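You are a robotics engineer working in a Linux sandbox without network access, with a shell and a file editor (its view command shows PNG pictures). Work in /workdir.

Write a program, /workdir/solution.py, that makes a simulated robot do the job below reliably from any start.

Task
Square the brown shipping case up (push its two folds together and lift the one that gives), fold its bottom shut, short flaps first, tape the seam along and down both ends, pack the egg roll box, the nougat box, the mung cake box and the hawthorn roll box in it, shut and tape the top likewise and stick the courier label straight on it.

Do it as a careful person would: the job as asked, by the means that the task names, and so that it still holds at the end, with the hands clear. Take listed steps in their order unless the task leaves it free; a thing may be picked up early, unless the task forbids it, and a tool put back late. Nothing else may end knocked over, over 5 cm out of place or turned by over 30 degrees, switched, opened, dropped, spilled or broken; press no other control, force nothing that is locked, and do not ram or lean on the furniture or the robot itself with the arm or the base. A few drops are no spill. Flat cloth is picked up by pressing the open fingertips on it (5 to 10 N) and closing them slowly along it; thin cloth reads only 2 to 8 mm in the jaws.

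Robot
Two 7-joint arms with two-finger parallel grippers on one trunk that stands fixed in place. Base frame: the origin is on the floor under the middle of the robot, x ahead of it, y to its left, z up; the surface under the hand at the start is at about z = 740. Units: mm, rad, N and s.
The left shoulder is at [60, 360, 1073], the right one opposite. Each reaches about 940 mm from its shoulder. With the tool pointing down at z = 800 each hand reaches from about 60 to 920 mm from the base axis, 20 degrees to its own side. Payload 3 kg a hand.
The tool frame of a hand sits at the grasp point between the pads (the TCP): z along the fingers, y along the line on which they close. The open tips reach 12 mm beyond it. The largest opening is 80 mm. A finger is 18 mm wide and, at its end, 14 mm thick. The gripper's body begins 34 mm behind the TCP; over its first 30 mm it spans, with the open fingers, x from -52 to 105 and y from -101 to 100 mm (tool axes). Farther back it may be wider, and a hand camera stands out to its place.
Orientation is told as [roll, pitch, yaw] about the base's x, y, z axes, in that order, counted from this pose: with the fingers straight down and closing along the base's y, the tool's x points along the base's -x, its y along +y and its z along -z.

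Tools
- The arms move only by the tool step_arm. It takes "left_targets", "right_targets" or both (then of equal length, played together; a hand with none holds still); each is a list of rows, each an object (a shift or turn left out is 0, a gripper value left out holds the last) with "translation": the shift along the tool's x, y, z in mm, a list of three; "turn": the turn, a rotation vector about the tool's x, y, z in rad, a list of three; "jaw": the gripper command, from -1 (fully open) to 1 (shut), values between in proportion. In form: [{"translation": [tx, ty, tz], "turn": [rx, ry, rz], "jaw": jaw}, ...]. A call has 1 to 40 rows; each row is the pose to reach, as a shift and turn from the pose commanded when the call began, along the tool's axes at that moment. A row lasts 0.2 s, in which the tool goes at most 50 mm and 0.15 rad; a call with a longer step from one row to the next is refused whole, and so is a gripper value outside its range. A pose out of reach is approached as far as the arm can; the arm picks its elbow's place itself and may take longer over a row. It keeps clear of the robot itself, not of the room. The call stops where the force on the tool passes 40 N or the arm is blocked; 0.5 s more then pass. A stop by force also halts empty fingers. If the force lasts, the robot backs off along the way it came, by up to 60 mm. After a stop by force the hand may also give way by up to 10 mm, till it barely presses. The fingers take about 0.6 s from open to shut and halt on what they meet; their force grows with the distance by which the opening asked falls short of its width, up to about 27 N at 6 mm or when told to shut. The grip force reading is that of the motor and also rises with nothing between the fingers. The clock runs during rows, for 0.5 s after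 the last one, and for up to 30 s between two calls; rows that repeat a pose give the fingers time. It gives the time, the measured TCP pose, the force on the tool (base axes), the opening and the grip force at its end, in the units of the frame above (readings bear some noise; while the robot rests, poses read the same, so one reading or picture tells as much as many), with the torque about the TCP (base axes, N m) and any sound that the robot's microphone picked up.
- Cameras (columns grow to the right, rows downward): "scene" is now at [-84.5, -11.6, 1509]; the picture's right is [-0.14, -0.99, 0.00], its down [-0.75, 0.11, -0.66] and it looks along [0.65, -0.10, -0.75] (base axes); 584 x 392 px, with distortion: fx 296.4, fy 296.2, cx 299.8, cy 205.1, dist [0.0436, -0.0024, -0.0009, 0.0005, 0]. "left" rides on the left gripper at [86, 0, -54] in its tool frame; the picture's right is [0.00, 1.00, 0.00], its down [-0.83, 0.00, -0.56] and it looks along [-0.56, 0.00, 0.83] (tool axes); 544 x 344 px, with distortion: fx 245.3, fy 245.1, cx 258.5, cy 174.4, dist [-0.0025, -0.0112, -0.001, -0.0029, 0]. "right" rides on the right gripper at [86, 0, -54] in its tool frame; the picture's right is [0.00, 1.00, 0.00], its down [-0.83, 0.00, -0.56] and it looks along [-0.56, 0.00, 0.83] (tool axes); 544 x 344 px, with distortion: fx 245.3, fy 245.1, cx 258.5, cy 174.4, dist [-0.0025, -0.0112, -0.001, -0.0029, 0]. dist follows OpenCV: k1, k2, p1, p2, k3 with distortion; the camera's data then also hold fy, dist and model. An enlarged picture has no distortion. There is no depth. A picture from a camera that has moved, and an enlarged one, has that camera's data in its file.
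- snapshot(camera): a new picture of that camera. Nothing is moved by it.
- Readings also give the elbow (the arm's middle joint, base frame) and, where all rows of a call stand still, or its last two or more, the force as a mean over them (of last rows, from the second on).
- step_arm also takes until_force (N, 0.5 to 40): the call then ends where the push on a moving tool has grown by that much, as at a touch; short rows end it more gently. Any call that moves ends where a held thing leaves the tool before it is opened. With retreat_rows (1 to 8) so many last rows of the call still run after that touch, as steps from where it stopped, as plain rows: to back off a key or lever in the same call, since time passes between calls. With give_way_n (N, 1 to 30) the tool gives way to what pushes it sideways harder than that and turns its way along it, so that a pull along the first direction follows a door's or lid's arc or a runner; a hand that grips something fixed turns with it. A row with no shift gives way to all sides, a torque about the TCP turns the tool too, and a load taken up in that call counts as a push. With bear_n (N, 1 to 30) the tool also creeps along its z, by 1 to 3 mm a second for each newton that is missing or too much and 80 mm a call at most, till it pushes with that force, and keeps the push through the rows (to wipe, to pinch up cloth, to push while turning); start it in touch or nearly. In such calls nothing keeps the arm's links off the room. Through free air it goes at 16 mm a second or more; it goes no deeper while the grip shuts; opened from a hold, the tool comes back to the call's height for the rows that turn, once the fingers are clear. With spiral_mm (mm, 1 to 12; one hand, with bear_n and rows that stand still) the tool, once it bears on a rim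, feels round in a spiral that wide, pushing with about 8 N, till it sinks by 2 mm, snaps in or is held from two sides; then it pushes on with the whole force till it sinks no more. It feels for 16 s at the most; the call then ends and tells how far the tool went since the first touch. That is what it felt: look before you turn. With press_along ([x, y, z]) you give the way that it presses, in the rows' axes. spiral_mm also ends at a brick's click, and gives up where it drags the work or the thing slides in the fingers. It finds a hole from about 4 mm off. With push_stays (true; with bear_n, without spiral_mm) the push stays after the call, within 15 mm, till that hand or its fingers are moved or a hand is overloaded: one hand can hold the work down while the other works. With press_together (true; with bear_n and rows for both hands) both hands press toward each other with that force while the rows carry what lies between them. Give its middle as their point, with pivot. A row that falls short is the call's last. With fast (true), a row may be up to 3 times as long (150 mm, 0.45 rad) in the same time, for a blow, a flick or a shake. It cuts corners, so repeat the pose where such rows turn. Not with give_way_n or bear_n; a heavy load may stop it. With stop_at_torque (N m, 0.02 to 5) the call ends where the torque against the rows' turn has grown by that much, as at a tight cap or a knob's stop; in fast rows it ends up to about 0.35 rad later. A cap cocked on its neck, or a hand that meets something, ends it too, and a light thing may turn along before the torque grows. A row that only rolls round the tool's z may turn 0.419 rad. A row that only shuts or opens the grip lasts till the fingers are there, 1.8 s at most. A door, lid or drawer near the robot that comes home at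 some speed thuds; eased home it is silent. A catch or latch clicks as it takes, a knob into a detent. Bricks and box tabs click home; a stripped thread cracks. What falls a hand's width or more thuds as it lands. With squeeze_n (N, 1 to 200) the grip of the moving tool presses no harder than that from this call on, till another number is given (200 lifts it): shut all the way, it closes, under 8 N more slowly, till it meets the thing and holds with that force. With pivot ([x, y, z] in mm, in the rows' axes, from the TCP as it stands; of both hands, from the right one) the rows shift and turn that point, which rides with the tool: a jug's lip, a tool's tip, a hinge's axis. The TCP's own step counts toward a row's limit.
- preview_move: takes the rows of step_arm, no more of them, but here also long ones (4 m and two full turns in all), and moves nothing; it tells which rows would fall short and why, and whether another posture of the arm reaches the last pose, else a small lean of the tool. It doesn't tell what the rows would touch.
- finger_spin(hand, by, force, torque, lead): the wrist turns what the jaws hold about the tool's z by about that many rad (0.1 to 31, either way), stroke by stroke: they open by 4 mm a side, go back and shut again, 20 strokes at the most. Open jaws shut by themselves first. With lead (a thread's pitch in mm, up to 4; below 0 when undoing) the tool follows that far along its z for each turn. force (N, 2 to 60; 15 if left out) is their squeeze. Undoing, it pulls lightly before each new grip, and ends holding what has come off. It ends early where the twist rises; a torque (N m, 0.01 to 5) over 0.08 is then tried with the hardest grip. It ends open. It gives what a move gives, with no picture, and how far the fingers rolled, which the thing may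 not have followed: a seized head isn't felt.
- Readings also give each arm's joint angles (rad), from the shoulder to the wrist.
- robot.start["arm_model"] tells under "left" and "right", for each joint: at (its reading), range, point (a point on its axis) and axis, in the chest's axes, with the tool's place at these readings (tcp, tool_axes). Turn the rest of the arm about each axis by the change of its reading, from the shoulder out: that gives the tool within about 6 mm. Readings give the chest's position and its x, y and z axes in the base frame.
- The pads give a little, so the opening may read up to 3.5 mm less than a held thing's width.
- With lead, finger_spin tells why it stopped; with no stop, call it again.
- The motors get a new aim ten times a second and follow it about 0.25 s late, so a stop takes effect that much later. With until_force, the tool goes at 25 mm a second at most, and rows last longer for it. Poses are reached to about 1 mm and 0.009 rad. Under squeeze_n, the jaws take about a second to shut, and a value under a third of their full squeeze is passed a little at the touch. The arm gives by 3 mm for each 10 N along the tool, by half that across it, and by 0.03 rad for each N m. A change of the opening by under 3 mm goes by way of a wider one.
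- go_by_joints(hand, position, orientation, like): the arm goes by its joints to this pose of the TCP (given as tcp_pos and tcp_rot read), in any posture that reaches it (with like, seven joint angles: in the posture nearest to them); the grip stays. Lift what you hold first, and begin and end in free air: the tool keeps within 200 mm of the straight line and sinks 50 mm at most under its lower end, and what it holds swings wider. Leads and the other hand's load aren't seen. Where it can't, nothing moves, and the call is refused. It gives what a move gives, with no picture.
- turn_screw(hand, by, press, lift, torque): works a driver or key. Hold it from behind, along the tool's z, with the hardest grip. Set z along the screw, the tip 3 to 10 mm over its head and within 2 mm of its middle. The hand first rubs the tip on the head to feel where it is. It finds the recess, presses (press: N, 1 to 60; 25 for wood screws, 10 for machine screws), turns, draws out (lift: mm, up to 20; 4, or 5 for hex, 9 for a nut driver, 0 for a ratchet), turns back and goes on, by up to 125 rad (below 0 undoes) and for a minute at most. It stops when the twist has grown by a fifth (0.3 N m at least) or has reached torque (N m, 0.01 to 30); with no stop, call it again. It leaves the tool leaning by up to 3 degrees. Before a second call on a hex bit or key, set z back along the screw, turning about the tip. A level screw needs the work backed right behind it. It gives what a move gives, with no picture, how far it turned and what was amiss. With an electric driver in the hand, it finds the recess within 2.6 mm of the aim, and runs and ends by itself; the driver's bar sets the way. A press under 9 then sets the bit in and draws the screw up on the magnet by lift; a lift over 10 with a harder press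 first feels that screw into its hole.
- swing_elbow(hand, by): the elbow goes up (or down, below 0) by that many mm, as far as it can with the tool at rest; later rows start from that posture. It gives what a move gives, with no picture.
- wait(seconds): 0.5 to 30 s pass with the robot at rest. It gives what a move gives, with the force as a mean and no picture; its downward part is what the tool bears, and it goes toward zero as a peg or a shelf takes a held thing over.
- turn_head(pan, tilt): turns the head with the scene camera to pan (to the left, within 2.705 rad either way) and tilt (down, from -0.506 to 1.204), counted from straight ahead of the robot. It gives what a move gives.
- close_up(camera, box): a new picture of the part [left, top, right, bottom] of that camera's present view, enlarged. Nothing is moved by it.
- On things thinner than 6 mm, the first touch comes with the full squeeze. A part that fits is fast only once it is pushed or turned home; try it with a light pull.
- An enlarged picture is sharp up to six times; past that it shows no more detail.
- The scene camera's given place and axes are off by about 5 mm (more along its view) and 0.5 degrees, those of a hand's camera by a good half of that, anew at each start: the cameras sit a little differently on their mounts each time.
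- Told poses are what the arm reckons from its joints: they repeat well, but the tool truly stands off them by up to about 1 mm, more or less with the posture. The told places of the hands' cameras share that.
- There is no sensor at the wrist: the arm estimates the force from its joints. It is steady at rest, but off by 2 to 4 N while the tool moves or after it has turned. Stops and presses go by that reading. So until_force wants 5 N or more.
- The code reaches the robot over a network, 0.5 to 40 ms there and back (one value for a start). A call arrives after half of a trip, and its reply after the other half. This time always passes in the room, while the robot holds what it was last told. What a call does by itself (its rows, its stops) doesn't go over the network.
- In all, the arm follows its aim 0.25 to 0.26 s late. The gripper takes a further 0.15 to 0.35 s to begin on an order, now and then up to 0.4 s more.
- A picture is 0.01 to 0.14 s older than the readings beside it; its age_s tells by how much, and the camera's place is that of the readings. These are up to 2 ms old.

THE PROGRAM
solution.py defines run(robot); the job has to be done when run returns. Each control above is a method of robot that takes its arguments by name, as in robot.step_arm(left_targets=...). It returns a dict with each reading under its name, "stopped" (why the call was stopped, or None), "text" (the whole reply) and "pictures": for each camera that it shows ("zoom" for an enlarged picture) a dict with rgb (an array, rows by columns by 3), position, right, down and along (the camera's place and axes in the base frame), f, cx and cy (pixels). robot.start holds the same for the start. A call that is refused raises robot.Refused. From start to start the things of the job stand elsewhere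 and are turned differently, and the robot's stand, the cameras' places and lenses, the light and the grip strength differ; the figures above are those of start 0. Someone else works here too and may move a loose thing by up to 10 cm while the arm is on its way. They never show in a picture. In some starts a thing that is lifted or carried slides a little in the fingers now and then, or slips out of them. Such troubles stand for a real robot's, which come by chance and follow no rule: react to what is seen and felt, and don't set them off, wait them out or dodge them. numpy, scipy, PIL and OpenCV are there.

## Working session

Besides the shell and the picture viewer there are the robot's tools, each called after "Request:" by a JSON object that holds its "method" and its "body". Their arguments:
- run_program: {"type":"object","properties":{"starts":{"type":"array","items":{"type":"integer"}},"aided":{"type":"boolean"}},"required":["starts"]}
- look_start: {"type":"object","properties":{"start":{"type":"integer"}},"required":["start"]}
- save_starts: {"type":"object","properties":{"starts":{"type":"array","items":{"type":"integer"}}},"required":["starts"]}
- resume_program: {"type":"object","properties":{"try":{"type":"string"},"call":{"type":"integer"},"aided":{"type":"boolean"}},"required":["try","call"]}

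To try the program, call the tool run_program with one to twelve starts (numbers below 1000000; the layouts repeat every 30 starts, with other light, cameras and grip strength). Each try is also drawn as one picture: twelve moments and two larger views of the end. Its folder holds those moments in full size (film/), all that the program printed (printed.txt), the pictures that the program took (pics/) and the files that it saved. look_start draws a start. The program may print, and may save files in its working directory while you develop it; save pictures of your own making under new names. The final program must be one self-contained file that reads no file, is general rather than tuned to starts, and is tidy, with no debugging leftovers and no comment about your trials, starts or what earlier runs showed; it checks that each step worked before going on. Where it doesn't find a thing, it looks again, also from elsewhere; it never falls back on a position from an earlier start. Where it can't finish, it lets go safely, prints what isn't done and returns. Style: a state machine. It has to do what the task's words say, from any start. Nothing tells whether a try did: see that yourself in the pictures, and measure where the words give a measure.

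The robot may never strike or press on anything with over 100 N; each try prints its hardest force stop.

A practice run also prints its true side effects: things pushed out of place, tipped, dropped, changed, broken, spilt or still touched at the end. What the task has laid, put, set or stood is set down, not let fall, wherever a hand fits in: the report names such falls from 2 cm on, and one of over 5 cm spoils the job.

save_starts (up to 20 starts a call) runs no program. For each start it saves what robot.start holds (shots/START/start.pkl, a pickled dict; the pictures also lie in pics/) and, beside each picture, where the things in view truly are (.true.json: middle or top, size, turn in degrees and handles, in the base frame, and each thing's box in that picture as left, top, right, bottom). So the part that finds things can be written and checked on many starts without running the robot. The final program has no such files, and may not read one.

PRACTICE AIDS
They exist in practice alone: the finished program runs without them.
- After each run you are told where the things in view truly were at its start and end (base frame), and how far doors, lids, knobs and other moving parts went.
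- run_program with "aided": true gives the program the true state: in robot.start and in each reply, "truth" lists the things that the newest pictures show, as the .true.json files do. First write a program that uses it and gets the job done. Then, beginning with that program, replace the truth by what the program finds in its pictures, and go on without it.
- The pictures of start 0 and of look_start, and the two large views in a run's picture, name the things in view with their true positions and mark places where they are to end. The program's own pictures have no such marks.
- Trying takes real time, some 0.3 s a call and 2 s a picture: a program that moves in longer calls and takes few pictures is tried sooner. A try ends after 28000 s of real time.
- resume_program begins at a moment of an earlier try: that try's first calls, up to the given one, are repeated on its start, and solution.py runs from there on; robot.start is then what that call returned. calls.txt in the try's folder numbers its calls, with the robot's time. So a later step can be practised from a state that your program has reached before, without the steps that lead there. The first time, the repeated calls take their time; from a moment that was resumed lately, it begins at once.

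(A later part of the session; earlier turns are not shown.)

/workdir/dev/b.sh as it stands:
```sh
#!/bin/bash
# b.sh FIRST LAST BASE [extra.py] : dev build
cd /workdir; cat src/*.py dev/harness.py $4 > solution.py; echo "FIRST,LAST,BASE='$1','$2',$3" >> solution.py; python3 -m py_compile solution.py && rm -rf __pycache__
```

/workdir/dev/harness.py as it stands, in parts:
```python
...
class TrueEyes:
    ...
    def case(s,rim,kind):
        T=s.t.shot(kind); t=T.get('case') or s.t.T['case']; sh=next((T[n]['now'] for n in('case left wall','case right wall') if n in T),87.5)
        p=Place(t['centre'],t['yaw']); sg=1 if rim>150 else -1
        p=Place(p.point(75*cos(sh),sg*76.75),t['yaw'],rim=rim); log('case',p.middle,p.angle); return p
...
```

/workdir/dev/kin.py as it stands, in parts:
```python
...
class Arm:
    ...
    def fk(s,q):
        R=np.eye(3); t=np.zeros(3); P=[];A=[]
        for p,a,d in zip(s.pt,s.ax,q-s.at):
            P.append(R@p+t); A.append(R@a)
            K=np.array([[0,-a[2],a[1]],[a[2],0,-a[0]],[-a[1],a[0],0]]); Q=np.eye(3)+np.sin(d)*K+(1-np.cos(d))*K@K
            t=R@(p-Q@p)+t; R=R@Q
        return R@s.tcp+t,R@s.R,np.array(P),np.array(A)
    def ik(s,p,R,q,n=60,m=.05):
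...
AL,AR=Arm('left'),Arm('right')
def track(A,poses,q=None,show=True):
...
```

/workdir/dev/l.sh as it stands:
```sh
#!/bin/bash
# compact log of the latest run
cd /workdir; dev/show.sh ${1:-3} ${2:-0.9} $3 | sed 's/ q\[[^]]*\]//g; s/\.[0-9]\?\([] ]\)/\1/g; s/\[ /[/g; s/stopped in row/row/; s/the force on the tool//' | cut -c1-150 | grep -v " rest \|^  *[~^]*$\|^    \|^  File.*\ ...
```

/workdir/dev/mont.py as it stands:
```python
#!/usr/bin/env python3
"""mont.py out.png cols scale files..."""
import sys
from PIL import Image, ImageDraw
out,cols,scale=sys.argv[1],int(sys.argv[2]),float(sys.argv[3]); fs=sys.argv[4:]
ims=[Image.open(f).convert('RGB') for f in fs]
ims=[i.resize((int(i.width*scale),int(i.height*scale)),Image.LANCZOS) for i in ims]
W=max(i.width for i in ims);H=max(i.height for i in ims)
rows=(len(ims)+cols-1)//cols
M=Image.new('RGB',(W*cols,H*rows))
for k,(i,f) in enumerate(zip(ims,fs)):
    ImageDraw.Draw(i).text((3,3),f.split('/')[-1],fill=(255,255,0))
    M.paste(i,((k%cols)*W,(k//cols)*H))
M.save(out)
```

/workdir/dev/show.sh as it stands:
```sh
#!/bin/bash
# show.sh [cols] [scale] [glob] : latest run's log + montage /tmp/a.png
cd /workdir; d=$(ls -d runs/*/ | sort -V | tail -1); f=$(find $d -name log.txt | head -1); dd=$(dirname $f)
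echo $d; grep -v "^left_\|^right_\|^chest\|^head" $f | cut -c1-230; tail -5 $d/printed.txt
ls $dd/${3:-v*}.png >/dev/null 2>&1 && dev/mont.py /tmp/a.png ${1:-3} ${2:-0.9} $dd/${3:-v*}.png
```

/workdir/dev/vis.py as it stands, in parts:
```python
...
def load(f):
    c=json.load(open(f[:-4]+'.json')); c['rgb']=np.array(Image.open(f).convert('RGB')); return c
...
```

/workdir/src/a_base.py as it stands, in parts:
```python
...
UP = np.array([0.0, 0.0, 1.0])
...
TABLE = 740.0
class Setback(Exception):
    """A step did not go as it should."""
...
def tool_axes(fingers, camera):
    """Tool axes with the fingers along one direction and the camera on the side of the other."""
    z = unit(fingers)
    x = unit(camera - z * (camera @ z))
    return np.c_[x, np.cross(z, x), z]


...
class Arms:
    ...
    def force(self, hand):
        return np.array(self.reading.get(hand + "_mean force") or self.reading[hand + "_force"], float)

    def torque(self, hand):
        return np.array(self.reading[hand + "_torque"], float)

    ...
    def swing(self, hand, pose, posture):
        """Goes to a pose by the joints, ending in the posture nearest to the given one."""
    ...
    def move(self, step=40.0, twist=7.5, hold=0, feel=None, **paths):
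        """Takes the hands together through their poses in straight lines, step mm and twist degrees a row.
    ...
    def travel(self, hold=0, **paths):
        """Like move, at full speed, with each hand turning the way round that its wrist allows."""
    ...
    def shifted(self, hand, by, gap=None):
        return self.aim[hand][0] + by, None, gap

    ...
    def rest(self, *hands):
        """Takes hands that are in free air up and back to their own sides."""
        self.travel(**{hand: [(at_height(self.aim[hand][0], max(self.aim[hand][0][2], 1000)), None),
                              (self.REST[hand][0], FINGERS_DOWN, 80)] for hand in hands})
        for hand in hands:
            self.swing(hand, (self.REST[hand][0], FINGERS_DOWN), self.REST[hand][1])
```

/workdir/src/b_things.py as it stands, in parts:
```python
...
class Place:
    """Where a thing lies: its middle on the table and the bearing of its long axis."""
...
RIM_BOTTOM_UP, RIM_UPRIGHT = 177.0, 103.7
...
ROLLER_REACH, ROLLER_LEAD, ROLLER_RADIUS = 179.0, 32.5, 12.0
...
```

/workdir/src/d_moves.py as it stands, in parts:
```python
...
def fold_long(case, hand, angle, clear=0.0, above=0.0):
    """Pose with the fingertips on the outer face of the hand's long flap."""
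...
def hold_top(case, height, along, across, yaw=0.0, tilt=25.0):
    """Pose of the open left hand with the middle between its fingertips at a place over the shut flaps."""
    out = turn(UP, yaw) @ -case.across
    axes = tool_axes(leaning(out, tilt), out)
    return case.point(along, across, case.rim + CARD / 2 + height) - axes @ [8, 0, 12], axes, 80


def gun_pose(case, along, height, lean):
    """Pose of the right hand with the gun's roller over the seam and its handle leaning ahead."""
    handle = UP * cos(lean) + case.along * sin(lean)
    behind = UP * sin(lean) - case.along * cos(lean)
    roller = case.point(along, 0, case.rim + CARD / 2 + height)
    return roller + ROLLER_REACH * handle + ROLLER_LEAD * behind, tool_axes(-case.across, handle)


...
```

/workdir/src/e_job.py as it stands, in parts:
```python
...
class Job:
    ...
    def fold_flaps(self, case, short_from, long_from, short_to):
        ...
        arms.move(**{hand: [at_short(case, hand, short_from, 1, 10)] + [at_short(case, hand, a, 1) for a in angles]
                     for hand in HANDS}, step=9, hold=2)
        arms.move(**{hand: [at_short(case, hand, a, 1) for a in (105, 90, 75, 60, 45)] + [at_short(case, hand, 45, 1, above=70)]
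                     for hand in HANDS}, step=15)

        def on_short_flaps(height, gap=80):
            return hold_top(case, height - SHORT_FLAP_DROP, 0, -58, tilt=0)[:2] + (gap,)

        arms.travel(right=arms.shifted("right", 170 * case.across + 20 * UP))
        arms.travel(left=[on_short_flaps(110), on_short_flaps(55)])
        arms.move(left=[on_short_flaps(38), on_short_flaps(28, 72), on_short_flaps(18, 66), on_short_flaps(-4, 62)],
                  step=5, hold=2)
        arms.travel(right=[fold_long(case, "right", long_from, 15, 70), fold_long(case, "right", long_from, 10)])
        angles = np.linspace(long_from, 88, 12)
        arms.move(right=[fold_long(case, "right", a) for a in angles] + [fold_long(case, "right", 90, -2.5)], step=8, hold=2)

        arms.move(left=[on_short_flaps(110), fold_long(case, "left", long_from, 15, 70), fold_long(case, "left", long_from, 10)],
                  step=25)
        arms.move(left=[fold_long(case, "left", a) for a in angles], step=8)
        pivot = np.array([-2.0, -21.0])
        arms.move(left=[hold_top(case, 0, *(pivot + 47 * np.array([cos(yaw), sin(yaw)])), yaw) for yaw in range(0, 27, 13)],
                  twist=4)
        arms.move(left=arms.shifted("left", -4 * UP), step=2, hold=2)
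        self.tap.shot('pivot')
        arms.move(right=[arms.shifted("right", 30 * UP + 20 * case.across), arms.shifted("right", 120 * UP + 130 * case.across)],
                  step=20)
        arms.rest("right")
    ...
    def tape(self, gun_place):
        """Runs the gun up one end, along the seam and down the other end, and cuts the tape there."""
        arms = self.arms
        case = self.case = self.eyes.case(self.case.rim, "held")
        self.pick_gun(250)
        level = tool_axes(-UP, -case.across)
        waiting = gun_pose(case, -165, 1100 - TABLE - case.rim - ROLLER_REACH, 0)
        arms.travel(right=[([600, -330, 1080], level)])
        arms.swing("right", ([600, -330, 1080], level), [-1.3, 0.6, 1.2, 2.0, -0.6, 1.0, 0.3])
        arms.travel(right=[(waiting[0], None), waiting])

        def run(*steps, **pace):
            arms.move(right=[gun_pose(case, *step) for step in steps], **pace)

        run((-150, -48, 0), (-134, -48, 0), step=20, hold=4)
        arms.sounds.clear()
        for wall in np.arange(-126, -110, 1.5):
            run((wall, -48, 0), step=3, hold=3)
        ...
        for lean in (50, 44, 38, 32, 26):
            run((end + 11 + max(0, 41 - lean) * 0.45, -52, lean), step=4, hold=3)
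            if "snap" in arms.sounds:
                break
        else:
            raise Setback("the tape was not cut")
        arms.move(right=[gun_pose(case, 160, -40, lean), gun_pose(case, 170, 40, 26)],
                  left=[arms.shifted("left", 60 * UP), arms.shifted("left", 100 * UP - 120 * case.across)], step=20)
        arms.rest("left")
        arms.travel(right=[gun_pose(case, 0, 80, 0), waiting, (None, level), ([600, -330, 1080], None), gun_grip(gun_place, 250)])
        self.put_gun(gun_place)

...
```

```bash
cd /workdir; grep "^20[4-7]" runs/055_start0/log.txt | cut -c1-330; grep "^7[1-7]" runs/054_start0/log.txt | cut -c1-200
```

```text
204 fold_flaps L[ 441.5 -133.2 851. ] F[1. 0. 5.] g62 q[ 0.6 0.6 0.3 1.9 -0.3 0.7 0.5] 
205 fold_flaps R[ 633.1 -198.1 883.9] F[-2. -6. 2.] g40 q[ 1. 0.5 -0.8 2. 0.5 0.8 -2.7] 
206 fold_flaps R[ 536.6 -134.3 859.8] F[-3. -7. 8.] g40 q[ 0.9 0.5 -0.6 2. 0.8 1.2 -2.7] 
207 fold_flaps L[ 440.8 -132.9 868.4] F[ 2. 0. -0.] g80 q[ 0.6 0.5 0.4 1.9 -0.3 0.7 0.5]  REACH left hand out of reach, approached as far as the arm can: row 1 (row 1: the arm would meet the other arm; short by 4.0 mm and 0.0 rad)
71 fold_flaps L[ 433.2 -131.9 922.5] F[2. 2. 5.] g62 q[ 0.4 0.4 0.5 1.9 -0.3 0.8 0.6] 
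72 fold_flaps R[ 622.4 -185.9 969.6] F[-4. -7. 1.] g40 q[ 2.3 -0.7 -1.8 2. -0.8 1.1 -1.8] 
73 fold_flaps R[ 531.6 -131.2 933.4] F[-4. -7. 8.] g40 q[ 2.3 -1. -1.7 2. -0.6 1.3 -1.8] 
74 fold_flaps L[ 335.2 -125.9 969.3] F[2. 1. 1.] g80 q[ 0.4 0.2 0.6 2.2 -0.2 0.8 0.6] 
75 fold_flaps L[ 435. -186.1 937.3] F[-3. 4. 8.] g80 q[ 0.6 0.4 0.4 2. -0.8 0.5 1.1] 
76 fold_flaps L[ 456.5 -192.3 934.8] F[-3. 1. 5.] g80 q[ 0.7 0.5 0.3 1.9 -0.8 0.7 1.5] 
77 fold_flaps L[ 456.6 -192.5 933.5] F[-3. 2. 12.] g80 q[ 0.7 0.5 0.3 1.9 -0.8 0.7 1.5] 
```

View /tmp/a.png

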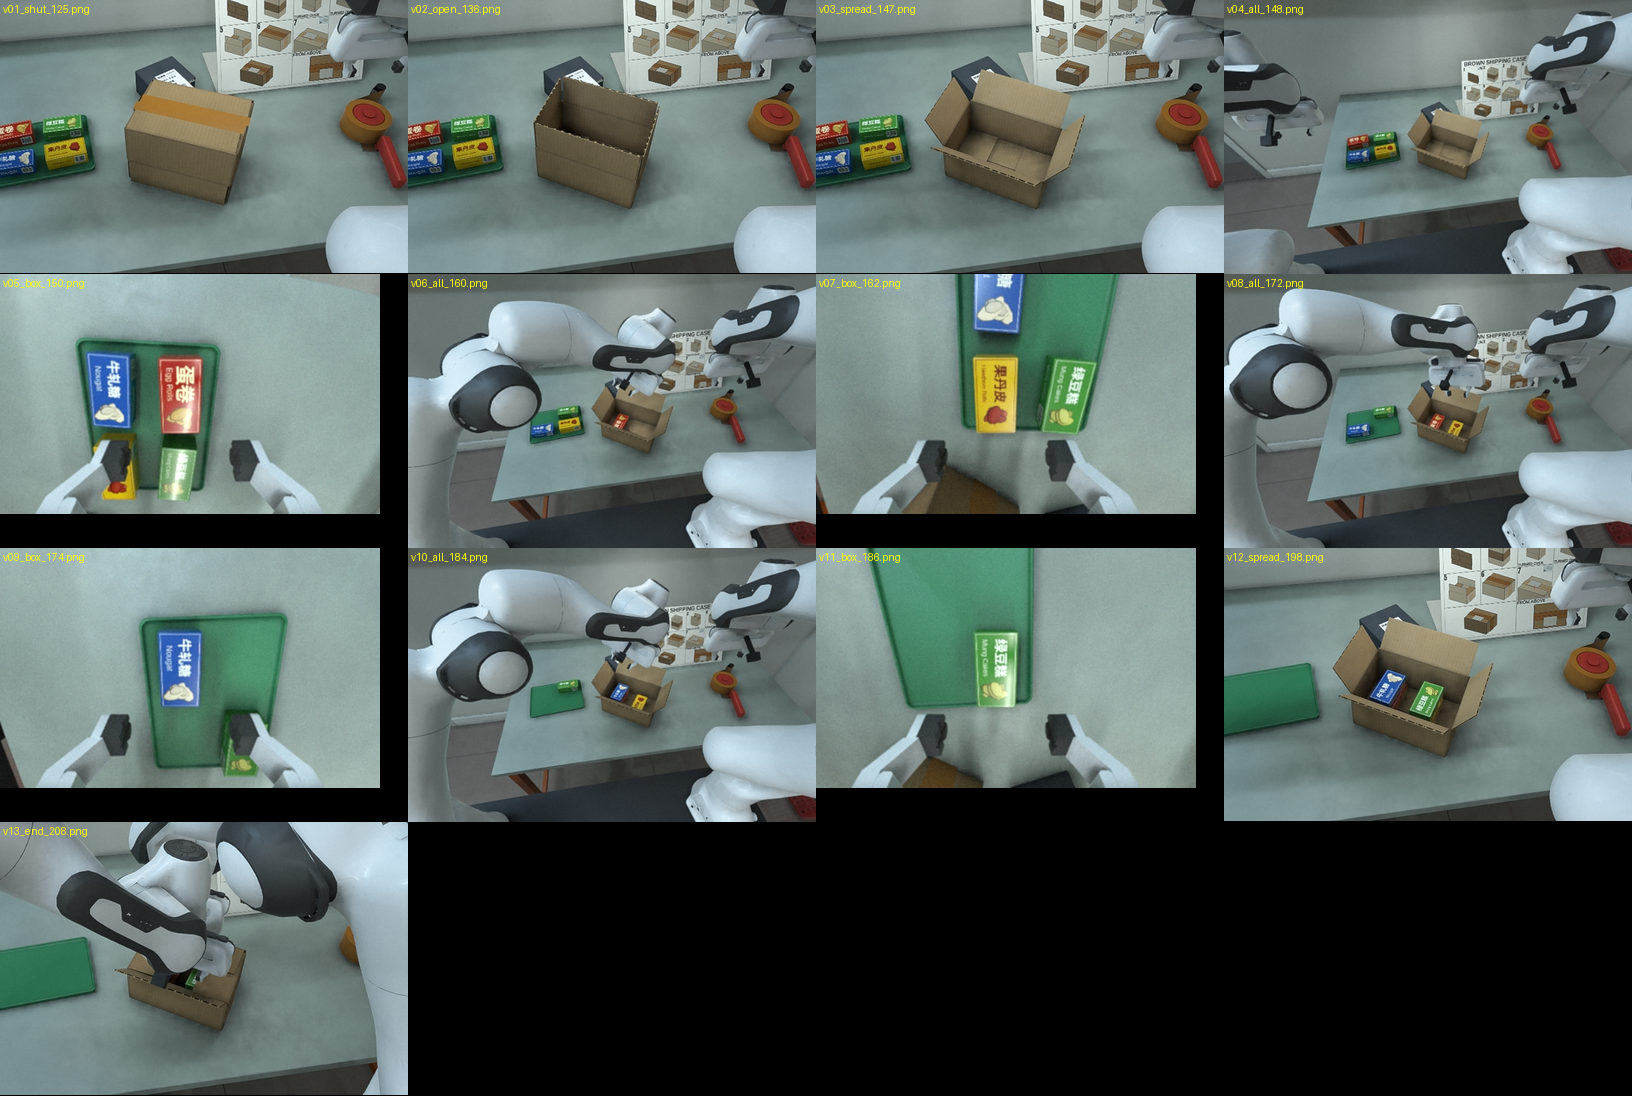

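```bash
cd /workdir && python3 - <<'E'
s=open('src/e_job.py').read()
s=s.replace('''        arms.travel(right=arms.shifted("right", 170 * case.across + 20 * UP))
''','''        aside = [520, -420, 1090], tool_axes(-UP, case.across)
        arms.travel(right=[arms.shifted("right", 120 * case.across + 20 * UP), aside])
        arms.swing("right", aside, [-1.0, 0.5, 1.2, 2.2, -0.5, 1.2, -2.0])
''')
s=s.replace('''        arms.move(left=[on_short_flaps(110), fold_long(case, "left", long_from, 15, 70), fold_long(case, "left", long_from, 10)],
                  step=25)
''','''        arms.move(left=[arms.shifted("left", 115 * UP - 28 * case.across, 80), fold_long(case, "left", long_from, 15, 70),
                        fold_long(case, "left", long_from, 10)], step=25)
''')
open('src/e_job.py','w').write(s)
E
dev/b.sh shut_top label 197
```

```text
(no output)
```

Request:
{"method": "resume_program", "body": {"try": "055_start0", "call": 197, "aided": true}}

```text
start 0: the program ran to its end; ended at 563 s after 30 calls; force stops 1, the hardest at 56 N; side effects: order back top is still touched; order front top is still touched; order gun is still touched; picture: runs/056_start0/film.png
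truly, at the start (base frame, mm): brown shipping case middle [445.0, -214.0, 742.0], turned -74.0 degrees; egg roll box middle [613.0, 237.0, 767.0], turned -82.0 degrees; brown shipping case inside top [402.0, -226.0, 818.0], turned -74.0 degrees; nougat box middle [530.0, 229.0, 763.0], turned -87.0 degrees; mung cake box middle [624.0, 119.0, 765.0], turned -88.0 degrees; hawthorn roll box middle [541.0, 111.0, 766.0], turned -83.0 degrees; courier label middle [695.0, -169.0, 815.0], turned -65.0 degrees; brown shipping case back wall middle [485.0, -358.0, 751.0], turned to 178.0 degrees (shut 90.0, open 0.0); brown shipping case back top flap middle [571.0, -334.0, 751.0], turned to 0.0 degrees (shut 90.0, open 0.0); brown shipping case back bottom flap middle [399.0, -382.0, 751.0], turned to 0.0 degrees (shut 90.0, open 0.0); green order tray middle [577.0, 174.0, 746.0], turned -175.0 degrees; brown shipping case front top flap middle [530.0, -190.0, 742.0], turned to 0.0 degrees (shut 90.0, open 0.0); brown shipping case left wall middle [435.0, -180.0, 748.0], turned to 2.0 degrees (shut 90.0, open 0.0); brown shipping case front bottom flap middle [359.0, -237.0, 742.0], turned to 0.0 degrees (shut 90.0, open 0.0); brown shipping case left top flap middle [517.0, -157.0, 748.0], turned to 0.0 degrees (shut 90.0, open 0.0); brown shipping case left bottom flap middle [354.0, -202.0, 748.0], turned to 0.0 degrees (shut 90.0, open 0.0)
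truly, at the end (base frame, mm): brown shipping case middle [551.0, -198.0, 792.0], turned -121.0 degrees; egg roll box middle [513.0, -117.0, 766.0], turned -31.0 degrees; nougat box middle [514.0, -114.0, 800.0], turned -31.0 degrees; mung cake box middle [465.0, -194.0, 800.0], turned -31.0 degrees; hawthorn roll box middle [463.0, -197.0, 765.0], turned -31.0 degrees; courier label middle [695.0, -169.0, 815.0], turned -65.0 degrees; brown shipping case right top flap middle [444.0, -224.0, 839.0], turned to 89.9 degrees (shut 90.0, open 0.0); brown shipping case back top flap middle [449.0, -144.0, 843.0], turned to 90.1 degrees (shut 90.0, open 0.0); brown shipping case front top flap middle [518.0, -179.0, 843.0], turned to 90.2 degrees (shut 90.0, open 0.0); red tape gun middle [596.0, 21.0, 1064.0], turned -46.0 degrees; brown shipping case right wall middle [426.0, -257.0, 792.0], turned to 87.5 degrees (shut 90.0, open 0.0); brown shipping case back wall middle [416.0, -125.0, 792.0], turned to 92.5 degrees (shut 90.0, open 0.0); brown shipping case left top flap middle [523.0, -99.0, 839.0], turned to 89.9 degrees (shut 90.0, open 0.0); brown shipping case left wall middle [541.0, -65.0, 792.0], turned to 87.5 degrees (shut 90.0, open 0.0); label feeder middle [729.0, -152.0, 777.0], turned -65.0 degrees; green order tray middle [577.0, 174.0, 746.0], turned -175.0 degrees
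truly, parts that move: brown shipping case back wall turns from 90 (shut) to 0 (open) degrees: 178 at the start, 92.5 to 178 on the way, 92.5 at the end; brown shipping case back top flap turns from 90 (shut) to 0 (open) degrees: 0 at the start, -87.1 to 90.3 on the way, 90.1 at the end; brown shipping case back bottom flap turns from 90 (shut) to 0 (open) degrees: 0 at the start, 0 to 90.2 on the way, 90 at the end; brown shipping case front top flap turns from 90 (shut) to 0 (open) degrees: 0 at the start, -87.6 to 90.4 on the way, 90.2 at the end; brown shipping case left wall turns from 90 (shut) to 0 (open) degrees: 2 at the start, 2 to 87.5 on the way, 87.5 at the end; brown shipping case front bottom flap turns from 90 (shut) to 0 (open) degrees: 0 at the start, 0 to 90.3 on the way, 90 at the end; brown shipping case left top flap turns from 90 (shut) to 0 (open) degrees: 0 at the start, -62.8 to 107.2 on the way, 89.9 at the end; brown shipping case left bottom flap turns from 90 (shut) to 0 (open) degrees: 0 at the start, 0 to 90 on the way, 89.7 at the end
```

```bash
cd /workdir && dev/l.sh 3 0.8 | cut -c1-125; grep " fold_flaps R" runs/056_start0/log.txt | cut -c1-120
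```

```text
runs/056_start0/
== shut_top from call 197
199 SHOT spread [548.0, -199.0, 792] -123 90 btf=-44 fBf=90 ftf=-44 rBf=90 rtf=-30 rw=88
case [481 -159  740 ] -123.0
200 fold_flaps L[586 1 940] F[1 0 -1] g20 R[377 -321 941 ] F[-3 -3 4] g20 
201 fold_flaps L[544 -62 830 ] F[1 0 7] g80 R[418 -257 830] F[-5 -6 9] g80 
202 fold_flaps L[549 -55 946] F[0 1 -1] g65 R[413 -264 947] F[-3 -5 3] g65 
203 fold_flaps R[519 -420 1090] F[-2 -4 2] g65 
204 fold_flaps R[519 -420 1090] F[-2 -5 2] g65 
205 fold_flaps L[438 -133 906] F[0 0 1] g80 
206 fold_flaps L[439 -131 848] F[2 0 5] g62 
207 fold_flaps R[631 -197 883] F[-4 -5 2] g40 
208 fold_flaps R[535 -134 859] F[-5 -5 9] g40 
209 fold_flaps L[333 -117 881] F[2 0 -0] g80 
210 fold_flaps L[439 -186 862] F[-3 2 7] g80 
211 fold_flaps L[460 -193 860] F[-4 0 6] g80 
212 fold_flaps L[460 -193 859] F[-4 4 12] g80 
213 SHOT pivot [552.0, -200.0, 792] -121 90 bBf=90 btf=90 bw=92 ftf=90 lBf=90 ltf=90 lw=88 rBf=90 rtf=90 rw=88
214 fold_flaps R[644 -206 977] F[-3 -5 3] g40 
== tape_top from call 216
217 SHOT held [552.0, -200.0, 792] -121 90 bBf=90 btf=90 bw=92 fBf=90 ftf=90 lBf=90 ltf=90 rBf=90 rtf=90 rw=88
case [484 -163  740 ] -121.0
218 pick_gun R[456 -633 899] F[1 0 0] g60 
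219 SHOT gun [552.0, -200.0, 792] -121 90 btf=90 bw=92 fBf=90 ftf=90 lBf=90 ltf=90 rBf=90 rtf=90 rw=88
gun [535 -628  740 ] -12 0
220 pick_gun R[456 -637 830 ] F[0 0 -1] g60 
221 pick_gun R[455 -638 769] F[-0 0 -1] g60 
222 pick_gun R[456 -637 769] F[0 0 -1] g22 
223 pick_gun R[456 -637 1019] F[1 1 -6] g22 
224 tape R[599 -329 1080] F[1 0 -6] g22 Tb-232 g21 
225 tape R[600 -330 1080] F[2 3 -6] g22 Tb-386 g21 
226 tape R[587 6 1102] F[1 5 -6] g22 Tb-247 g21  STOP row 21 (left hand):  passed its limit at 56 N (the readings are from
Traceback (most recent call last):
  File "solution.py", line 632, in tape_top
  File "solution.py", line 644, in tape
  File "solution.py", line 169, in travel
<run_path>.Setback: a move was cut short (row 21 (left hand):  passed its limit at 56 N (the readings are from after the stop

227 SHOT end [551.0, -198.0, 792] -121 90 btf=90 bw=92 fBf=90 ftf=90 ltf=90 rBf=90 rtf=90 rw=88
11:45:31
203 fold_flaps R[ 519.6 -420.2 1090.2] F[-2. -4. 2.] g65 q[ 0.3 -0.3 -0.4 2.3 -0.1 1.1 -2.6] 
204 fold_flaps R[ 519.5 -420.4 1090.2] F[-2. -5. 2.] g65 q[-1.8 1. 2. 2.2 -0.9 1.5 -2. ] 
207 fold_flaps R[ 631.7 -197.7 883.9] F[-4. -5. 2.] g40 q[-0.8 1. 1.3 2. -1.1 1.1 -1.6] 
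208 fold_flaps R[ 535.2 -134.3 859.3] F[-5. -5. 9.] g40 q[-0.9 1.2 1.3 2. -0.8 1.2 -1.7] 
214 fold_flaps R[ 644.6 -206.1 977.3] F[-3. -5. 3.] g40 q[-0.8 1.2 1.4 1.6 -0.7 1.6 -1.9] 
```

```bash
cd /workdir; grep "^21[12] \|^22[3-6]" runs/056_start0/log.txt | cut -c1-200; grep "^8[89] \|^9[012] " runs/054_start0/log.txt | cut -c1-200; ls runs/056_start0/film;  dev/mont.py /tmp/a.png 2 1 runs/056_start0/v*end*.png runs/056_start0/film/11*.png
```

```text
211 fold_flaps L[ 460.2 -193.4 860.2] F[-4. 0. 6.] g80 q[ 0.9 0.6 0. 1.9 -0.7 0.5 1.5] 
212 fold_flaps L[ 460.1 -193.4 859.4] F[-4. 4. 12.] g80 q[ 0.9 0.6 0. 1.9 -0.7 0.5 1.5] 
223 pick_gun R[ 456.1 -637.5 1019.2] F[ 1. 1. -6.] g22 q[-0.5 -0.1 -0.1 2.4 -0. 0.9 -0.4] 
224 tape R[ 599.7 -329.7 1080.4] F[ 1. 0. -6.] g22 q[-0.2 -0. 0.2 2.1 0. 1.1 0.6] Tb-232 g21.8 
225 tape R[ 600.1 -330.3 1080.3] F[ 2. 3. -6.] g22 q[-1.6 0.2 1.7 2.1 -0.2 1.1 0.7] Tb-386 g21.8 
226 tape R[ 587.4 6.3 1102.4] F[ 1. 5. -6.] g22 q[-2.7 -1. 2.7 1. 1.5 2.4 1.1] Tb-247 g21.8  STOP stopped in row 21 (left hand): the force on the tool passed its limit at 56 N (the readings are from
88 pick_gun R[ 456.1 -637.5 1018.1] F[-0. -0. -6.] g22 q[-0.5 -0.1 -0.1 2.4 -0. 0.9 -0.4] 
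89 tape R[ 600.3 -329.8 1079.6] F[ 0. 0. -6.] g22 q[-0.2 -0. 0.2 2.1 0. 1.1 0.5] Tb-119 g21.8 
90 tape R[ 599. -331.2 1082.9] F[ 3. 1. -8.] g22 q[ 1.5 -0.2 -1.4 2.1 -0.2 1.1 0.7] Tb-506 g21.8 
91 tape R[ 568.9 14.1 1102. ] F[-0. 5. -5.] g22 q[-0. 1. 0.6 1. 0.8 2.1 1.2] Tb-202 g21.8 
92 tape R[ 554.2 -12.7 1049.7] F[ 0. 5. -5.] g22 q[-0.1 1. 0.6 1.2 0.8 2.1 1.1] Tb-226 g21.8 
00_310s.png
01_327s.png
02_350s.png
03_369s.png
04_390s.png
05_411s.png
06_434s.png
07_458s.png
08_480s.png
09_507s.png
10_536s.png
11_563s.png
```

View /tmp/a.png

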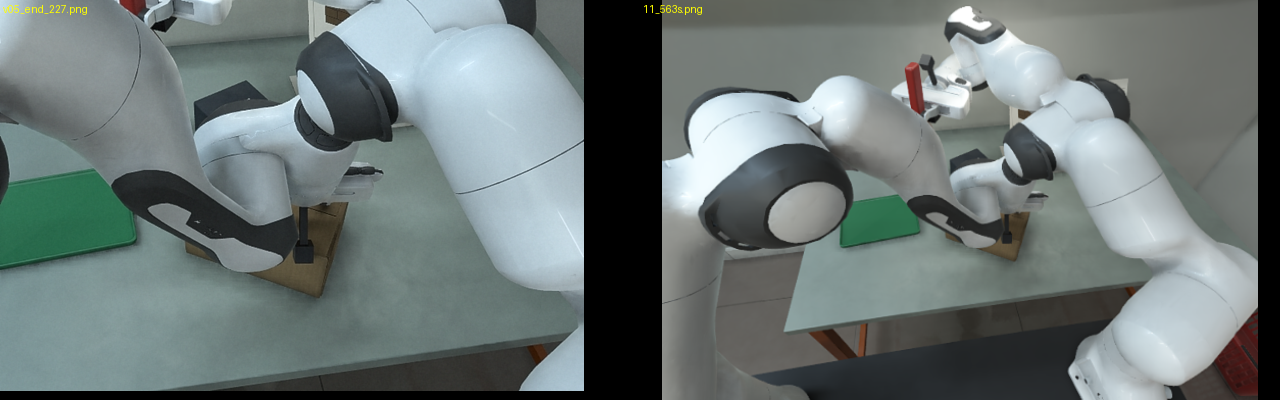

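```bash
cd /workdir && cat > dev/k4.py <<'E'
import sys; sys.path.insert(0,'dev')
import kin as K
exec(open('src/a_base.py').read()+open('src/b_things.py').read()+open('src/d_moves.py').read())
def chain(A,q):
    x,R,P,ax=A.fk(np.array(q,float)); return [P[1],P[3],P[5],x-R[:,2]*207,x-R[:,2]*60]
def pts(c): return np.vstack([np.linspace(p,q,12) for p,q in zip(c,c[1:])])
def dist(ql,qr):
    a,b=pts(chain(K.AL,ql)),pts(chain(K.AR,qr)); return np.linalg.norm(a[:,None]-b[None],axis=2).min()
if __name__=='__main__':
    ql=[.9,.6,0,1.9,-.7,.5,1.5]
    print('056 hit',dist(ql,[-2.7,-1,2.7,1,1.5,2.4,1.1]),'054',dist([.7,.5,.3,1.9,-.8,.7,1.5],[0,1,.6,1,.8,2.1,1.2]))
    print('meet',dist([.3,.3,.6,1.9,-.1,1,.4],[2.2,-.5,-1.8,1.9,-.6,1.2,-1.9]),dist([.6,.5,.4,1.9,-.3,.7,.5],[.9,.5,-.6,2,.8,1.2,-2.7]),dist([.4,.4,.5,1.9,-.3,.8,.6],[2.3,-1.5,-1.3,2,-1.4,1.8,-1.5]))
    for ang in(-120,-130):
      case=Place([484,-163],ang,rim=RIM_UPRIGHT); level=tool_axes(-UP,-case.across)
      p,R,_=hold_top(case,-4,40,0,26); ql,ok=K.AL.ik(p,R,ql)
      waiting=gun_pose(case,-165,1100-TABLE-case.rim-ROLLER_REACH,0)
      q,ok=K.AR.ik(np.array([620,-300,1080.]),level,[-1.2,1.0,1.5,2.1,-.9,1.5,1.1]); print(ang,ok,q)
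      path=[(np.array([620,-300,1080.])*(1-k)+k*waiting[0],level) for k in(.5,1)]+[waiting]+[gun_pose(case,*s) for s in[(-125,-48,0),(-110,10,10),(-40,10,10)]]
      for qq in K.track(K.AR,path,q,False): print(qq,dist(ql,qq).round(),chain(K.AR,qq)[1].round())
E
python3 dev/k4.py
```

```text
056 hit 171.90323377870155 054 151.35238811033264
meet 200.53242096429258 68.32331041609874 106.54240850636674
-120 True [-1.24  0.87  1.71  1.93 -0.87  1.44  1.22]
[-0.91  0.8   1.64  1.85 -0.8   1.42  1.43] 248.0 [ 261. -485. 1298.]
[-0.43  0.78  1.45  1.59 -0.78  1.47  1.59] 256.0 [ 304. -382. 1290.]
[-0.32  1.5   1.54  1.09  0.08  1.85  1.58] 172.0 [ 385. -381. 1093.]
[-0.46  1.61  1.42  1.27 -0.03  1.8   1.41] 180.0 [ 379. -426. 1048.]
[-0.64  1.58  1.51  1.5  -0.02  1.76  1.34] 212.0 [ 362. -484. 1065.]
[-0.86  1.57  1.51  1.73 -0.02  1.75  1.33] 163.0 [ 329. -546. 1068.]
-130 True [-1.25  0.84  1.69  1.94 -0.84  1.42  1.38]
[-0.9   0.77  1.6   1.82 -0.79  1.41  1.56] 263.0 [ 261. -480. 1300.]
[-0.42  0.79  1.41  1.54 -0.78  1.48  1.7 ] 268.0 [ 307. -382. 1286.]
[-0.44  1.53  1.58  1.22  0.04  1.67  1.59] 217.0 [ 381. -421. 1087.]
[-0.58  1.64  1.45  1.39 -0.06  1.62  1.44] 212.0 [ 368. -464. 1041.]
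[-0.76  1.62  1.54  1.62 -0.05  1.58  1.37] 214.0 [ 346. -517. 1055.]
[-0.98  1.62  1.53  1.86 -0.06  1.56  1.37] 163.0 [ 305. -576. 1055.]
```

```bash
cd /workdir && python3 - <<'E'
s=open('src/e_job.py').read()
s=s.replace('''        arms.travel(right=[([600, -330, 1080], level)])
        arms.swing("right", ([600, -330, 1080], level), [-1.3, 0.6, 1.2, 2.0, -0.6, 1.0, 0.3])
''','''        halfway = [620, -300, 1080], level
        arms.travel(right=halfway)
        arms.swing("right", halfway, [-1.24, 0.87, 1.71, 1.93, -0.87, 1.44, 1.22])
''')
s=s.replace("(None, level), ([600, -330, 1080], None), gun_grip","(None, level), halfway, gun_grip")
open('src/e_job.py','w').write(s)
E
cat > dev/x4.py <<'E'
def setup(job): job.case=Place([484,-163],-121,rim=RIM_UPRIGHT); job.arms.aim['left']=(job.arms.aim['left'][0]-[0,0,3.3],job.arms.aim['left'][1])
E
dev/b.sh tape_top label 216 dev/x4.py
```

```text
(no output)
```

Request:
{"method": "resume_program", "body": {"try": "056_start0", "call": 216, "aided": true}}

```text
start 0: the program ran to its end; ended at 622 s after 35 calls; force stops 0; side effects: order back top is still touched; order gun is still touched; picture: runs/057_start0/film.png
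truly, at the start (base frame, mm): brown shipping case middle [445.0, -214.0, 742.0], turned -74.0 degrees; egg roll box middle [613.0, 237.0, 767.0], turned -82.0 degrees; brown shipping case inside top [402.0, -226.0, 818.0], turned -74.0 degrees; nougat box middle [530.0, 229.0, 763.0], turned -87.0 degrees; mung cake box middle [624.0, 119.0, 765.0], turned -88.0 degrees; hawthorn roll box middle [541.0, 111.0, 766.0], turned -83.0 degrees; courier label middle [695.0, -169.0, 815.0], turned -65.0 degrees; brown shipping case back wall middle [485.0, -358.0, 751.0], turned to 178.0 degrees (shut 90.0, open 0.0); brown shipping case back top flap middle [571.0, -334.0, 751.0], turned to 0.0 degrees (shut 90.0, open 0.0); brown shipping case back bottom flap middle [399.0, -382.0, 751.0], turned to 0.0 degrees (shut 90.0, open 0.0); green order tray middle [577.0, 174.0, 746.0], turned -175.0 degrees; brown shipping case front top flap middle [530.0, -190.0, 742.0], turned to 0.0 degrees (shut 90.0, open 0.0); brown shipping case left wall middle [435.0, -180.0, 748.0], turned to 2.0 degrees (shut 90.0, open 0.0); brown shipping case front bottom flap middle [359.0, -237.0, 742.0], turned to 0.0 degrees (shut 90.0, open 0.0); brown shipping case left top flap middle [517.0, -157.0, 748.0], turned to 0.0 degrees (shut 90.0, open 0.0); brown shipping case left bottom flap middle [354.0, -202.0, 748.0], turned to 0.0 degrees (shut 90.0, open 0.0)
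truly, at the end (base frame, mm): courier label middle [695.0, -169.0, 815.0], turned -65.0 degrees; brown shipping case back top flap middle [450.0, -149.0, 843.0], turned to 90.3 degrees (shut 90.0, open 0.0); brown shipping case back wall middle [417.0, -130.0, 792.0], turned to 92.5 degrees (shut 90.0, open 0.0); red tape gun middle [421.0, -273.0, 968.0], turned 59.0 degrees; brown shipping case right top flap middle [446.0, -229.0, 839.0], turned to 90.0 degrees (shut 90.0, open 0.0); brown shipping case front top flap middle [520.0, -183.0, 843.0], turned to 90.3 degrees (shut 90.0, open 0.0); brown shipping case left top flap middle [524.0, -103.0, 839.0], turned to 90.0 degrees (shut 90.0, open 0.0); brown shipping case right wall middle [428.0, -262.0, 792.0], turned to 87.5 degrees (shut 90.0, open 0.0); brown shipping case left wall middle [542.0, -69.0, 792.0], turned to 87.5 degrees (shut 90.0, open 0.0); label feeder middle [729.0, -152.0, 777.0], turned -65.0 degrees; green order tray middle [577.0, 174.0, 746.0], turned -175.0 degrees
truly, parts that move: brown shipping case back wall turns from 90 (shut) to 0 (open) degrees: 178 at the start, 92.5 to 178 on the way, 92.5 at the end; brown shipping case back top flap turns from 90 (shut) to 0 (open) degrees: 0 at the start, -43.7 to 90.3 on the way, 90.3 at the end; brown shipping case back bottom flap turns from 90 (shut) to 0 (open) degrees: 0 at the start, 0 to 90 on the way, 90 at the end; brown shipping case front top flap turns from 90 (shut) to 0 (open) degrees: 0 at the start, -43.9 to 90.4 on the way, 90.3 at the end; brown shipping case left wall turns from 90 (shut) to 0 (open) degrees: 2 at the start, 2 to 87.5 on the way, 87.5 at the end; brown shipping case front bottom flap turns from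 90 (shut) to 0 (open) degrees: 0 at the start, 0 to 90.1 on the way, 90 at the end; brown shipping case left top flap turns from 90 (shut) to 0 (open) degrees: 0 at the start, -30 to 107.2 on the way, 90 at the end; brown shipping case left bottom flap turns from 90 (shut) to 0 (open) degrees: 0 at the start, 0 to 89.8 on the way, 89.7 at the end
```

```bash
cd /workdir && dev/l.sh 3 0.8 | cut -c1-125 | tail -n +9; grep " tape R" runs/057_start0/log.txt | cut -c1-120 | head -4
```

```text
222 pick_gun R[454 -637 769] F[2 1 -1] g60 
223 pick_gun R[454 -637 769 ] F[0 0 -1] g22 
224 pick_gun R[455 -637 1018 ] F[1 -1 -6] g22 
225 tape R[620 -300 1079] F[2 2 -6] g22 Tb-413 g21 
226 tape R[620 -300 1080] F[1 1 -7] g22 Tb-156 g21 
227 tape R[587 5 1102] F[-0 5 -5] g22 Tb-187 g21 
228 tape R[570 -21 976] F[0 5 -4] g22 Tb-150 g21 
229 tape R[567 -28 976] F[1 5 -5] g22 Tb-97 g21 
230 tape R[566 -29 976] F[1 6 -4] g22 Tb223 g21 
231 tape R[565 -30 977 ] F[2 7 -5] g22 Tb425 g21 
232 tape R[565 -30 976] F[4 7 -5] g22 Tb522 g22 rip
233 tape R[565 -31 1022] F[2 8 -6] g22 Tb554 g22 rip, rip
234 tape R[545 -65 1038] F[2 6 -1] g22 Tb83 g21 rip
235 tape R[538 -74 1040] F[1 6 7] g22 Tb52 g22 
236 tape R[506 -128 1040] F[1 6 9] g22 Tb28 g22 rip, rip
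237 tape L[433 -144 861] F[0 -0 1] g80 Tb-59 g22 
238 tape L[434 -144 859] F[-1 4 12] g80 Tb-79 g22 
239 tape R[487 -160 1039] F[4 12 7] g23 Tb713 g23 rip
240 tape R[467 -193 1039 ] F[1 5 7] g26 Tb297 g25 rip
241 tape R[449 -222 1038] F[1 5 5] g26 Tb307 g25 rip
242 tape R[432 -252 1039] F[1 5 6] g26 Tb252 g25 rip
243 tape R[351 -387 968 ] F[-1 2 -0] g24 Tb219 g23 rip, rip, rip
244 tape R[355 -379 957] F[-0 1 5] g24 Tb1014 g24 
245 tape R[355 -380 917] F[-2 1 7] g30 Tb1275 g30 rip
246 tape R[363 -366 935] F[-3 1 6] g31 Tb1303 g31 rip
247 tape R[371 -352 947] F[-0 1 7] g32 Tb1574 g32 
248 tape R[379 -340 957] F[-1 -0 10] g33 Tb1601 g33 rip
249 tape R[387 -328 967] F[-1 0 15] g34 Tb2143 g34 
250 tape R[395 -315 975 ] F[-1 0 20] g36 Tb2806 g35 rip
Traceback (most recent call last):
  File "solution.py", line 632, in tape_top
  File "solution.py", line 678, in tape
<run_path>.Setback: the tape was not cut

251 SHOT end None None None btf=90 bw=92 ftf=90 ltf=90 lw=88 rtf=90 rw=88
12:04:58
225 tape R[ 620.1 -300.1 1079.9] F[ 2. 2. -6.] g22 q[-0.1 0. 0.2 2. 0. 1.1 0.6] Tb-413 g21.8 
226 tape R[ 620.2 -300.2 1080.6] F[ 1. 1. -7.] g22 q[-1.2 0.9 1.7 1.9 -0.9 1.5 1.2] Tb-156 g21.8 
227 tape R[ 587.2 5.1 1102.5] F[-0. 5. -5.] g22 q[-0.3 1.5 1.5 1.1 0.1 1.8 1.5] Tb-187 g21.8 
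228 tape R[570.9 -21.6 976.3] F[ 0. 5. -4.] g22 q[-0.4 1.5 1.2 1.2 0.2 1.8 1.3] Tb-150 g21.8 
```

```bash
cd /workdir; python3 - <<'E'
s=open('src/d_moves.py').read()
s=s.replace("def gun_pose(case, along, height, lean):","def gun_pose(case, along, height, lean, reach=ROLLER_REACH):").replace("roller + ROLLER_REACH * handle","roller + reach * handle")
open('src/d_moves.py','w').write(s)
s=open('src/e_job.py').read()
a=s.index("        def run(*steps, **pace):"); b=s.index("        arms.rest(\"left\")\n        arms.travel(right=[gun_pose(case, 0, 80")
s=s[:a]+'''        reach = ROLLER_REACH

        def run(*steps, step=5):
            """Takes the roller through places and tells the upward force and the torque on the gun at the last one."""
            arms.move(right=[gun_pose(case, *place, reach) for place in steps], step=step, twist=4.5, hold=3)
            return arms.force("right")[2], arms.torque("right") @ case.across

        run((-150, -50, 0), (-136, -50, 0), step=20)
        arms.sounds.clear()
        for wall in np.arange(-130, -108, 1.5):
            run((wall, -50, 0))
            if "rip" in arms.sounds:
                break
        else:
            raise Setback("the tape did not take")
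        edge = wall + 7
        run((wall, -2, 0), step=3)
        free, _ = run((wall, 8, 0), (wall + 3, 15, 3), (edge + 6, 18, 10), (edge + 14, 17, 10), step=4)
        for top in np.arange(15, 2, -1.0):
            if run((edge + 14, top, 10))[0] > free + 8:
                break
        else:
            raise Setback("the roller did not meet the flaps")
        reach += top - 10
        run((-45, 10, 10))
        arms.move(left=[arms.shifted("left", 18 * UP), hold_top(case, 15, 10, -62, tilt=32), hold_top(case, 4, 10, -62, tilt=32)],
                  step=15)
        arms.move(left=hold_top(case, -4, 10, -62, tilt=32), step=2, hold=3)
        end = edge + 223
        run((0, 10, 10))
        run((end - 5, 10, 10))
        _, free = run((end + 3, 10, 10), (end + 14, 9, 10), (end + 19, 4, 20), (end + 20, 0, 58), (end + 20, -14, 58), step=8)
        for wall in np.arange(end + 16, end - 2, -1.5):
            if run((wall, -14, 58))[1] < free - 0.45:
                break
        else:
            raise Setback("the roller did not meet the far end")
        run((wall, -54, 58), step=4)
        arms.sounds.clear()
        for lean in (50, 44, 38, 32, 26):
            run((wall + 2 + max(0, 41 - lean) * 0.45, -54, lean))
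            if "snap" in arms.sounds:
                break
        else:
            raise Setback("the tape was not cut")
        arms.move(right=[gun_pose(case, 160, -40, lean), gun_pose(case, 170, 40, 26)],
                  left=[arms.shifted("left", 60 * UP), arms.shifted("left", 100 * UP - 120 * case.across)], step=20)
'''+s[b:]
open('src/e_job.py','w').write(s)
E
dev/b.sh tape_top label 216 dev/x4.py
python3 - <<'E'
import json,glob
for i in range(20):
    T={}
    for f in glob.glob(f'/workdir/shots/{i}/pics/*.true.json'):
        for t in json.load(open(f))['things']: T[t['name']]=t
    print(i,[(n[-6:],[int(v) for v in T[n]['centre'][:2]],int(T[n]['yaw'])) for n in T if any(k in n for k in('label','leaflet','tray','gun','sheet'))])
E
```

```text
0 [(' label', [695, -169], -65), ('r tray', [577, 174], -175)]
1 [(' label', [725, -110], -82), ('r tray', [527, 167], -180), ('pe gun', [534, -469], -11)]
2 [(' label', [756, -147], -98), ('pe gun', [550, -521], 6), ('feeder', [794, -152], -98)]
3 [(' label', [698, -9], -80), ('r tray', [435, 295], 158)]
4 [(' label', [635, -163], -96), ('pe gun', [429, -558], 3)]
5 [(' label', [691, -154], -82), ('r tray', [582, 154], 138)]
6 [(' label', [686, -171], -77), ('r tray', [740, 109], 99), ('feeder', [723, -163], -77)]
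7 [(' label', [689, -215], -82), ('r tray', [488, 140], 56), ('pe gun', [508, -590], -1)]
8 [(' label', [763, -17], -62), ('pe gun', [552, -407], -26)]
9 [(' label', [824, -34], -109), ('r tray', [651, 220], -5), ('pe gun', [605, -522], -1)]
10 [(' label', [678, -115], -95), ('r tray', [561, 162], 122), ('feeder', [716, -118], -95)]
11 [(' label', [719, -103], -95), ('r tray', [593, 203], 130), ('pe gun', [503, -557], -13)]
12 [(' label', [763, -51], -93), ('r tray', [494, 205], -122), ('eaflet', [867, -355], -95), ('feeder', [801, -53], -93)]
13 [(' label', [713, -46], -95), ('eaflet', [803, -383], -90), ('r tray', [630, 303], 34), ('feeder', [751, -50], -95)]
14 [(' label', [673, -94], -91), ('r tray', [575, 134], -45), ('eaflet', [791, -431], -86), ('feeder', [711, -94], -91)]
15 [(' label', [672, 4], -101), ('r tray', [560, 279], -153), ('eaflet', [796, -310], -91)]
16 [(' label', [662, -160], -90), ('r tray', [552, 129], 132), ('feeder', [700, -160], -90), ('eaflet', [821, -460], -90)]
17 [(' label', [712, -60], -90), ('feeder', [750, -60], -90), ('eaflet', [871, -360], -90), ('r tray', [656, 297], -84)]
18 [(' label', [824, -168], -60), ('r tray', [680, 183], -128)]
19 [(' label', [670, 0], -93), ('r tray', [596, 176], -88), ('feeder', [708, -2], -93), ('eaflet', [808, -313], -86), ('pe gun', [513, -404], -22)]
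```

Request:
{"method": "resume_program", "body": {"try": "056_start0", "call": 216, "aided": true}}

```text
start 0: the program ran to its end; ended at 656 s after 51 calls; force stops 0; side effects: none; picture: runs/058_start0/film.png
truly, at the start (base frame, mm): brown shipping case middle [445.0, -214.0, 742.0], turned -74.0 degrees; egg roll box middle [613.0, 237.0, 767.0], turned -82.0 degrees; brown shipping case inside top [402.0, -226.0, 818.0], turned -74.0 degrees; nougat box middle [530.0, 229.0, 763.0], turned -87.0 degrees; mung cake box middle [624.0, 119.0, 765.0], turned -88.0 degrees; hawthorn roll box middle [541.0, 111.0, 766.0], turned -83.0 degrees; courier label middle [695.0, -169.0, 815.0], turned -65.0 degrees; brown shipping case back wall middle [485.0, -358.0, 751.0], turned to 178.0 degrees (shut 90.0, open 0.0); brown shipping case back top flap middle [571.0, -334.0, 751.0], turned to 0.0 degrees (shut 90.0, open 0.0); brown shipping case back bottom flap middle [399.0, -382.0, 751.0], turned to 0.0 degrees (shut 90.0, open 0.0); green order tray middle [577.0, 174.0, 746.0], turned -175.0 degrees; brown shipping case front top flap middle [530.0, -190.0, 742.0], turned to 0.0 degrees (shut 90.0, open 0.0); brown shipping case left wall middle [435.0, -180.0, 748.0], turned to 2.0 degrees (shut 90.0, open 0.0); brown shipping case front bottom flap middle [359.0, -237.0, 742.0], turned to 0.0 degrees (shut 90.0, open 0.0); brown shipping case left top flap middle [517.0, -157.0, 748.0], turned to 0.0 degrees (shut 90.0, open 0.0); brown shipping case left bottom flap middle [354.0, -202.0, 748.0], turned to 0.0 degrees (shut 90.0, open 0.0)
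truly, at the end (base frame, mm): brown shipping case middle [553.0, -201.0, 792.0], turned -121.0 degrees; courier label middle [695.0, -169.0, 815.0], turned -65.0 degrees; red tape gun middle [498.0, -626.0, 769.0], turned -12.0 degrees; brown shipping case right top flap middle [447.0, -228.0, 839.0], turned to 89.9 degrees (shut 90.0, open 0.0); brown shipping case right wall middle [429.0, -261.0, 792.0], turned to 87.5 degrees (shut 90.0, open 0.0); brown shipping case front top flap middle [521.0, -182.0, 843.0], turned to 90.2 degrees (shut 90.0, open 0.0); green order tray middle [577.0, 174.0, 746.0], turned -175.0 degrees; brown shipping case back top flap middle [451.0, -148.0, 843.0], turned to 90.2 degrees (shut 90.0, open 0.0); shipping case leaflet middle [805.0, -502.0, 873.0], turned -89.0 degrees; brown shipping case back wall middle [418.0, -129.0, 792.0], turned to 92.5 degrees (shut 90.0, open 0.0); brown shipping case left top flap middle [524.0, -102.0, 839.0], turned to 89.9 degrees (shut 90.0, open 0.0)
truly, parts that move: brown shipping case back wall turns from 90 (shut) to 0 (open) degrees: 178 at the start, 92.5 to 178 on the way, 92.5 at the end; brown shipping case back top flap turns from 90 (shut) to 0 (open) degrees: 0 at the start, 0 to 90.3 on the way, 90.2 at the end; brown shipping case back bottom flap turns from 90 (shut) to 0 (open) degrees: 0 at the start, 0 to 0 on the way, 0 at the end; brown shipping case front top flap turns from 90 (shut) to 0 (open) degrees: 0 at the start, 0 to 90.3 on the way, 90.2 at the end; brown shipping case left wall turns from 90 (shut) to 0 (open) degrees: 2 at the start, 2 to 2 on the way, 2 at the end; brown shipping case front bottom flap turns from 90 (shut) to 0 (open) degrees: 0 at the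 start, 0 to 0 on the way, 0 at the end; brown shipping case left top flap turns from 90 (shut) to 0 (open) degrees: 0 at the start, 0 to 90 on the way, 89.9 at the end; brown shipping case left bottom flap turns from 90 (shut) to 0 (open) degrees: 0 at the start, 0 to 0 on the way, 0 at the end
```

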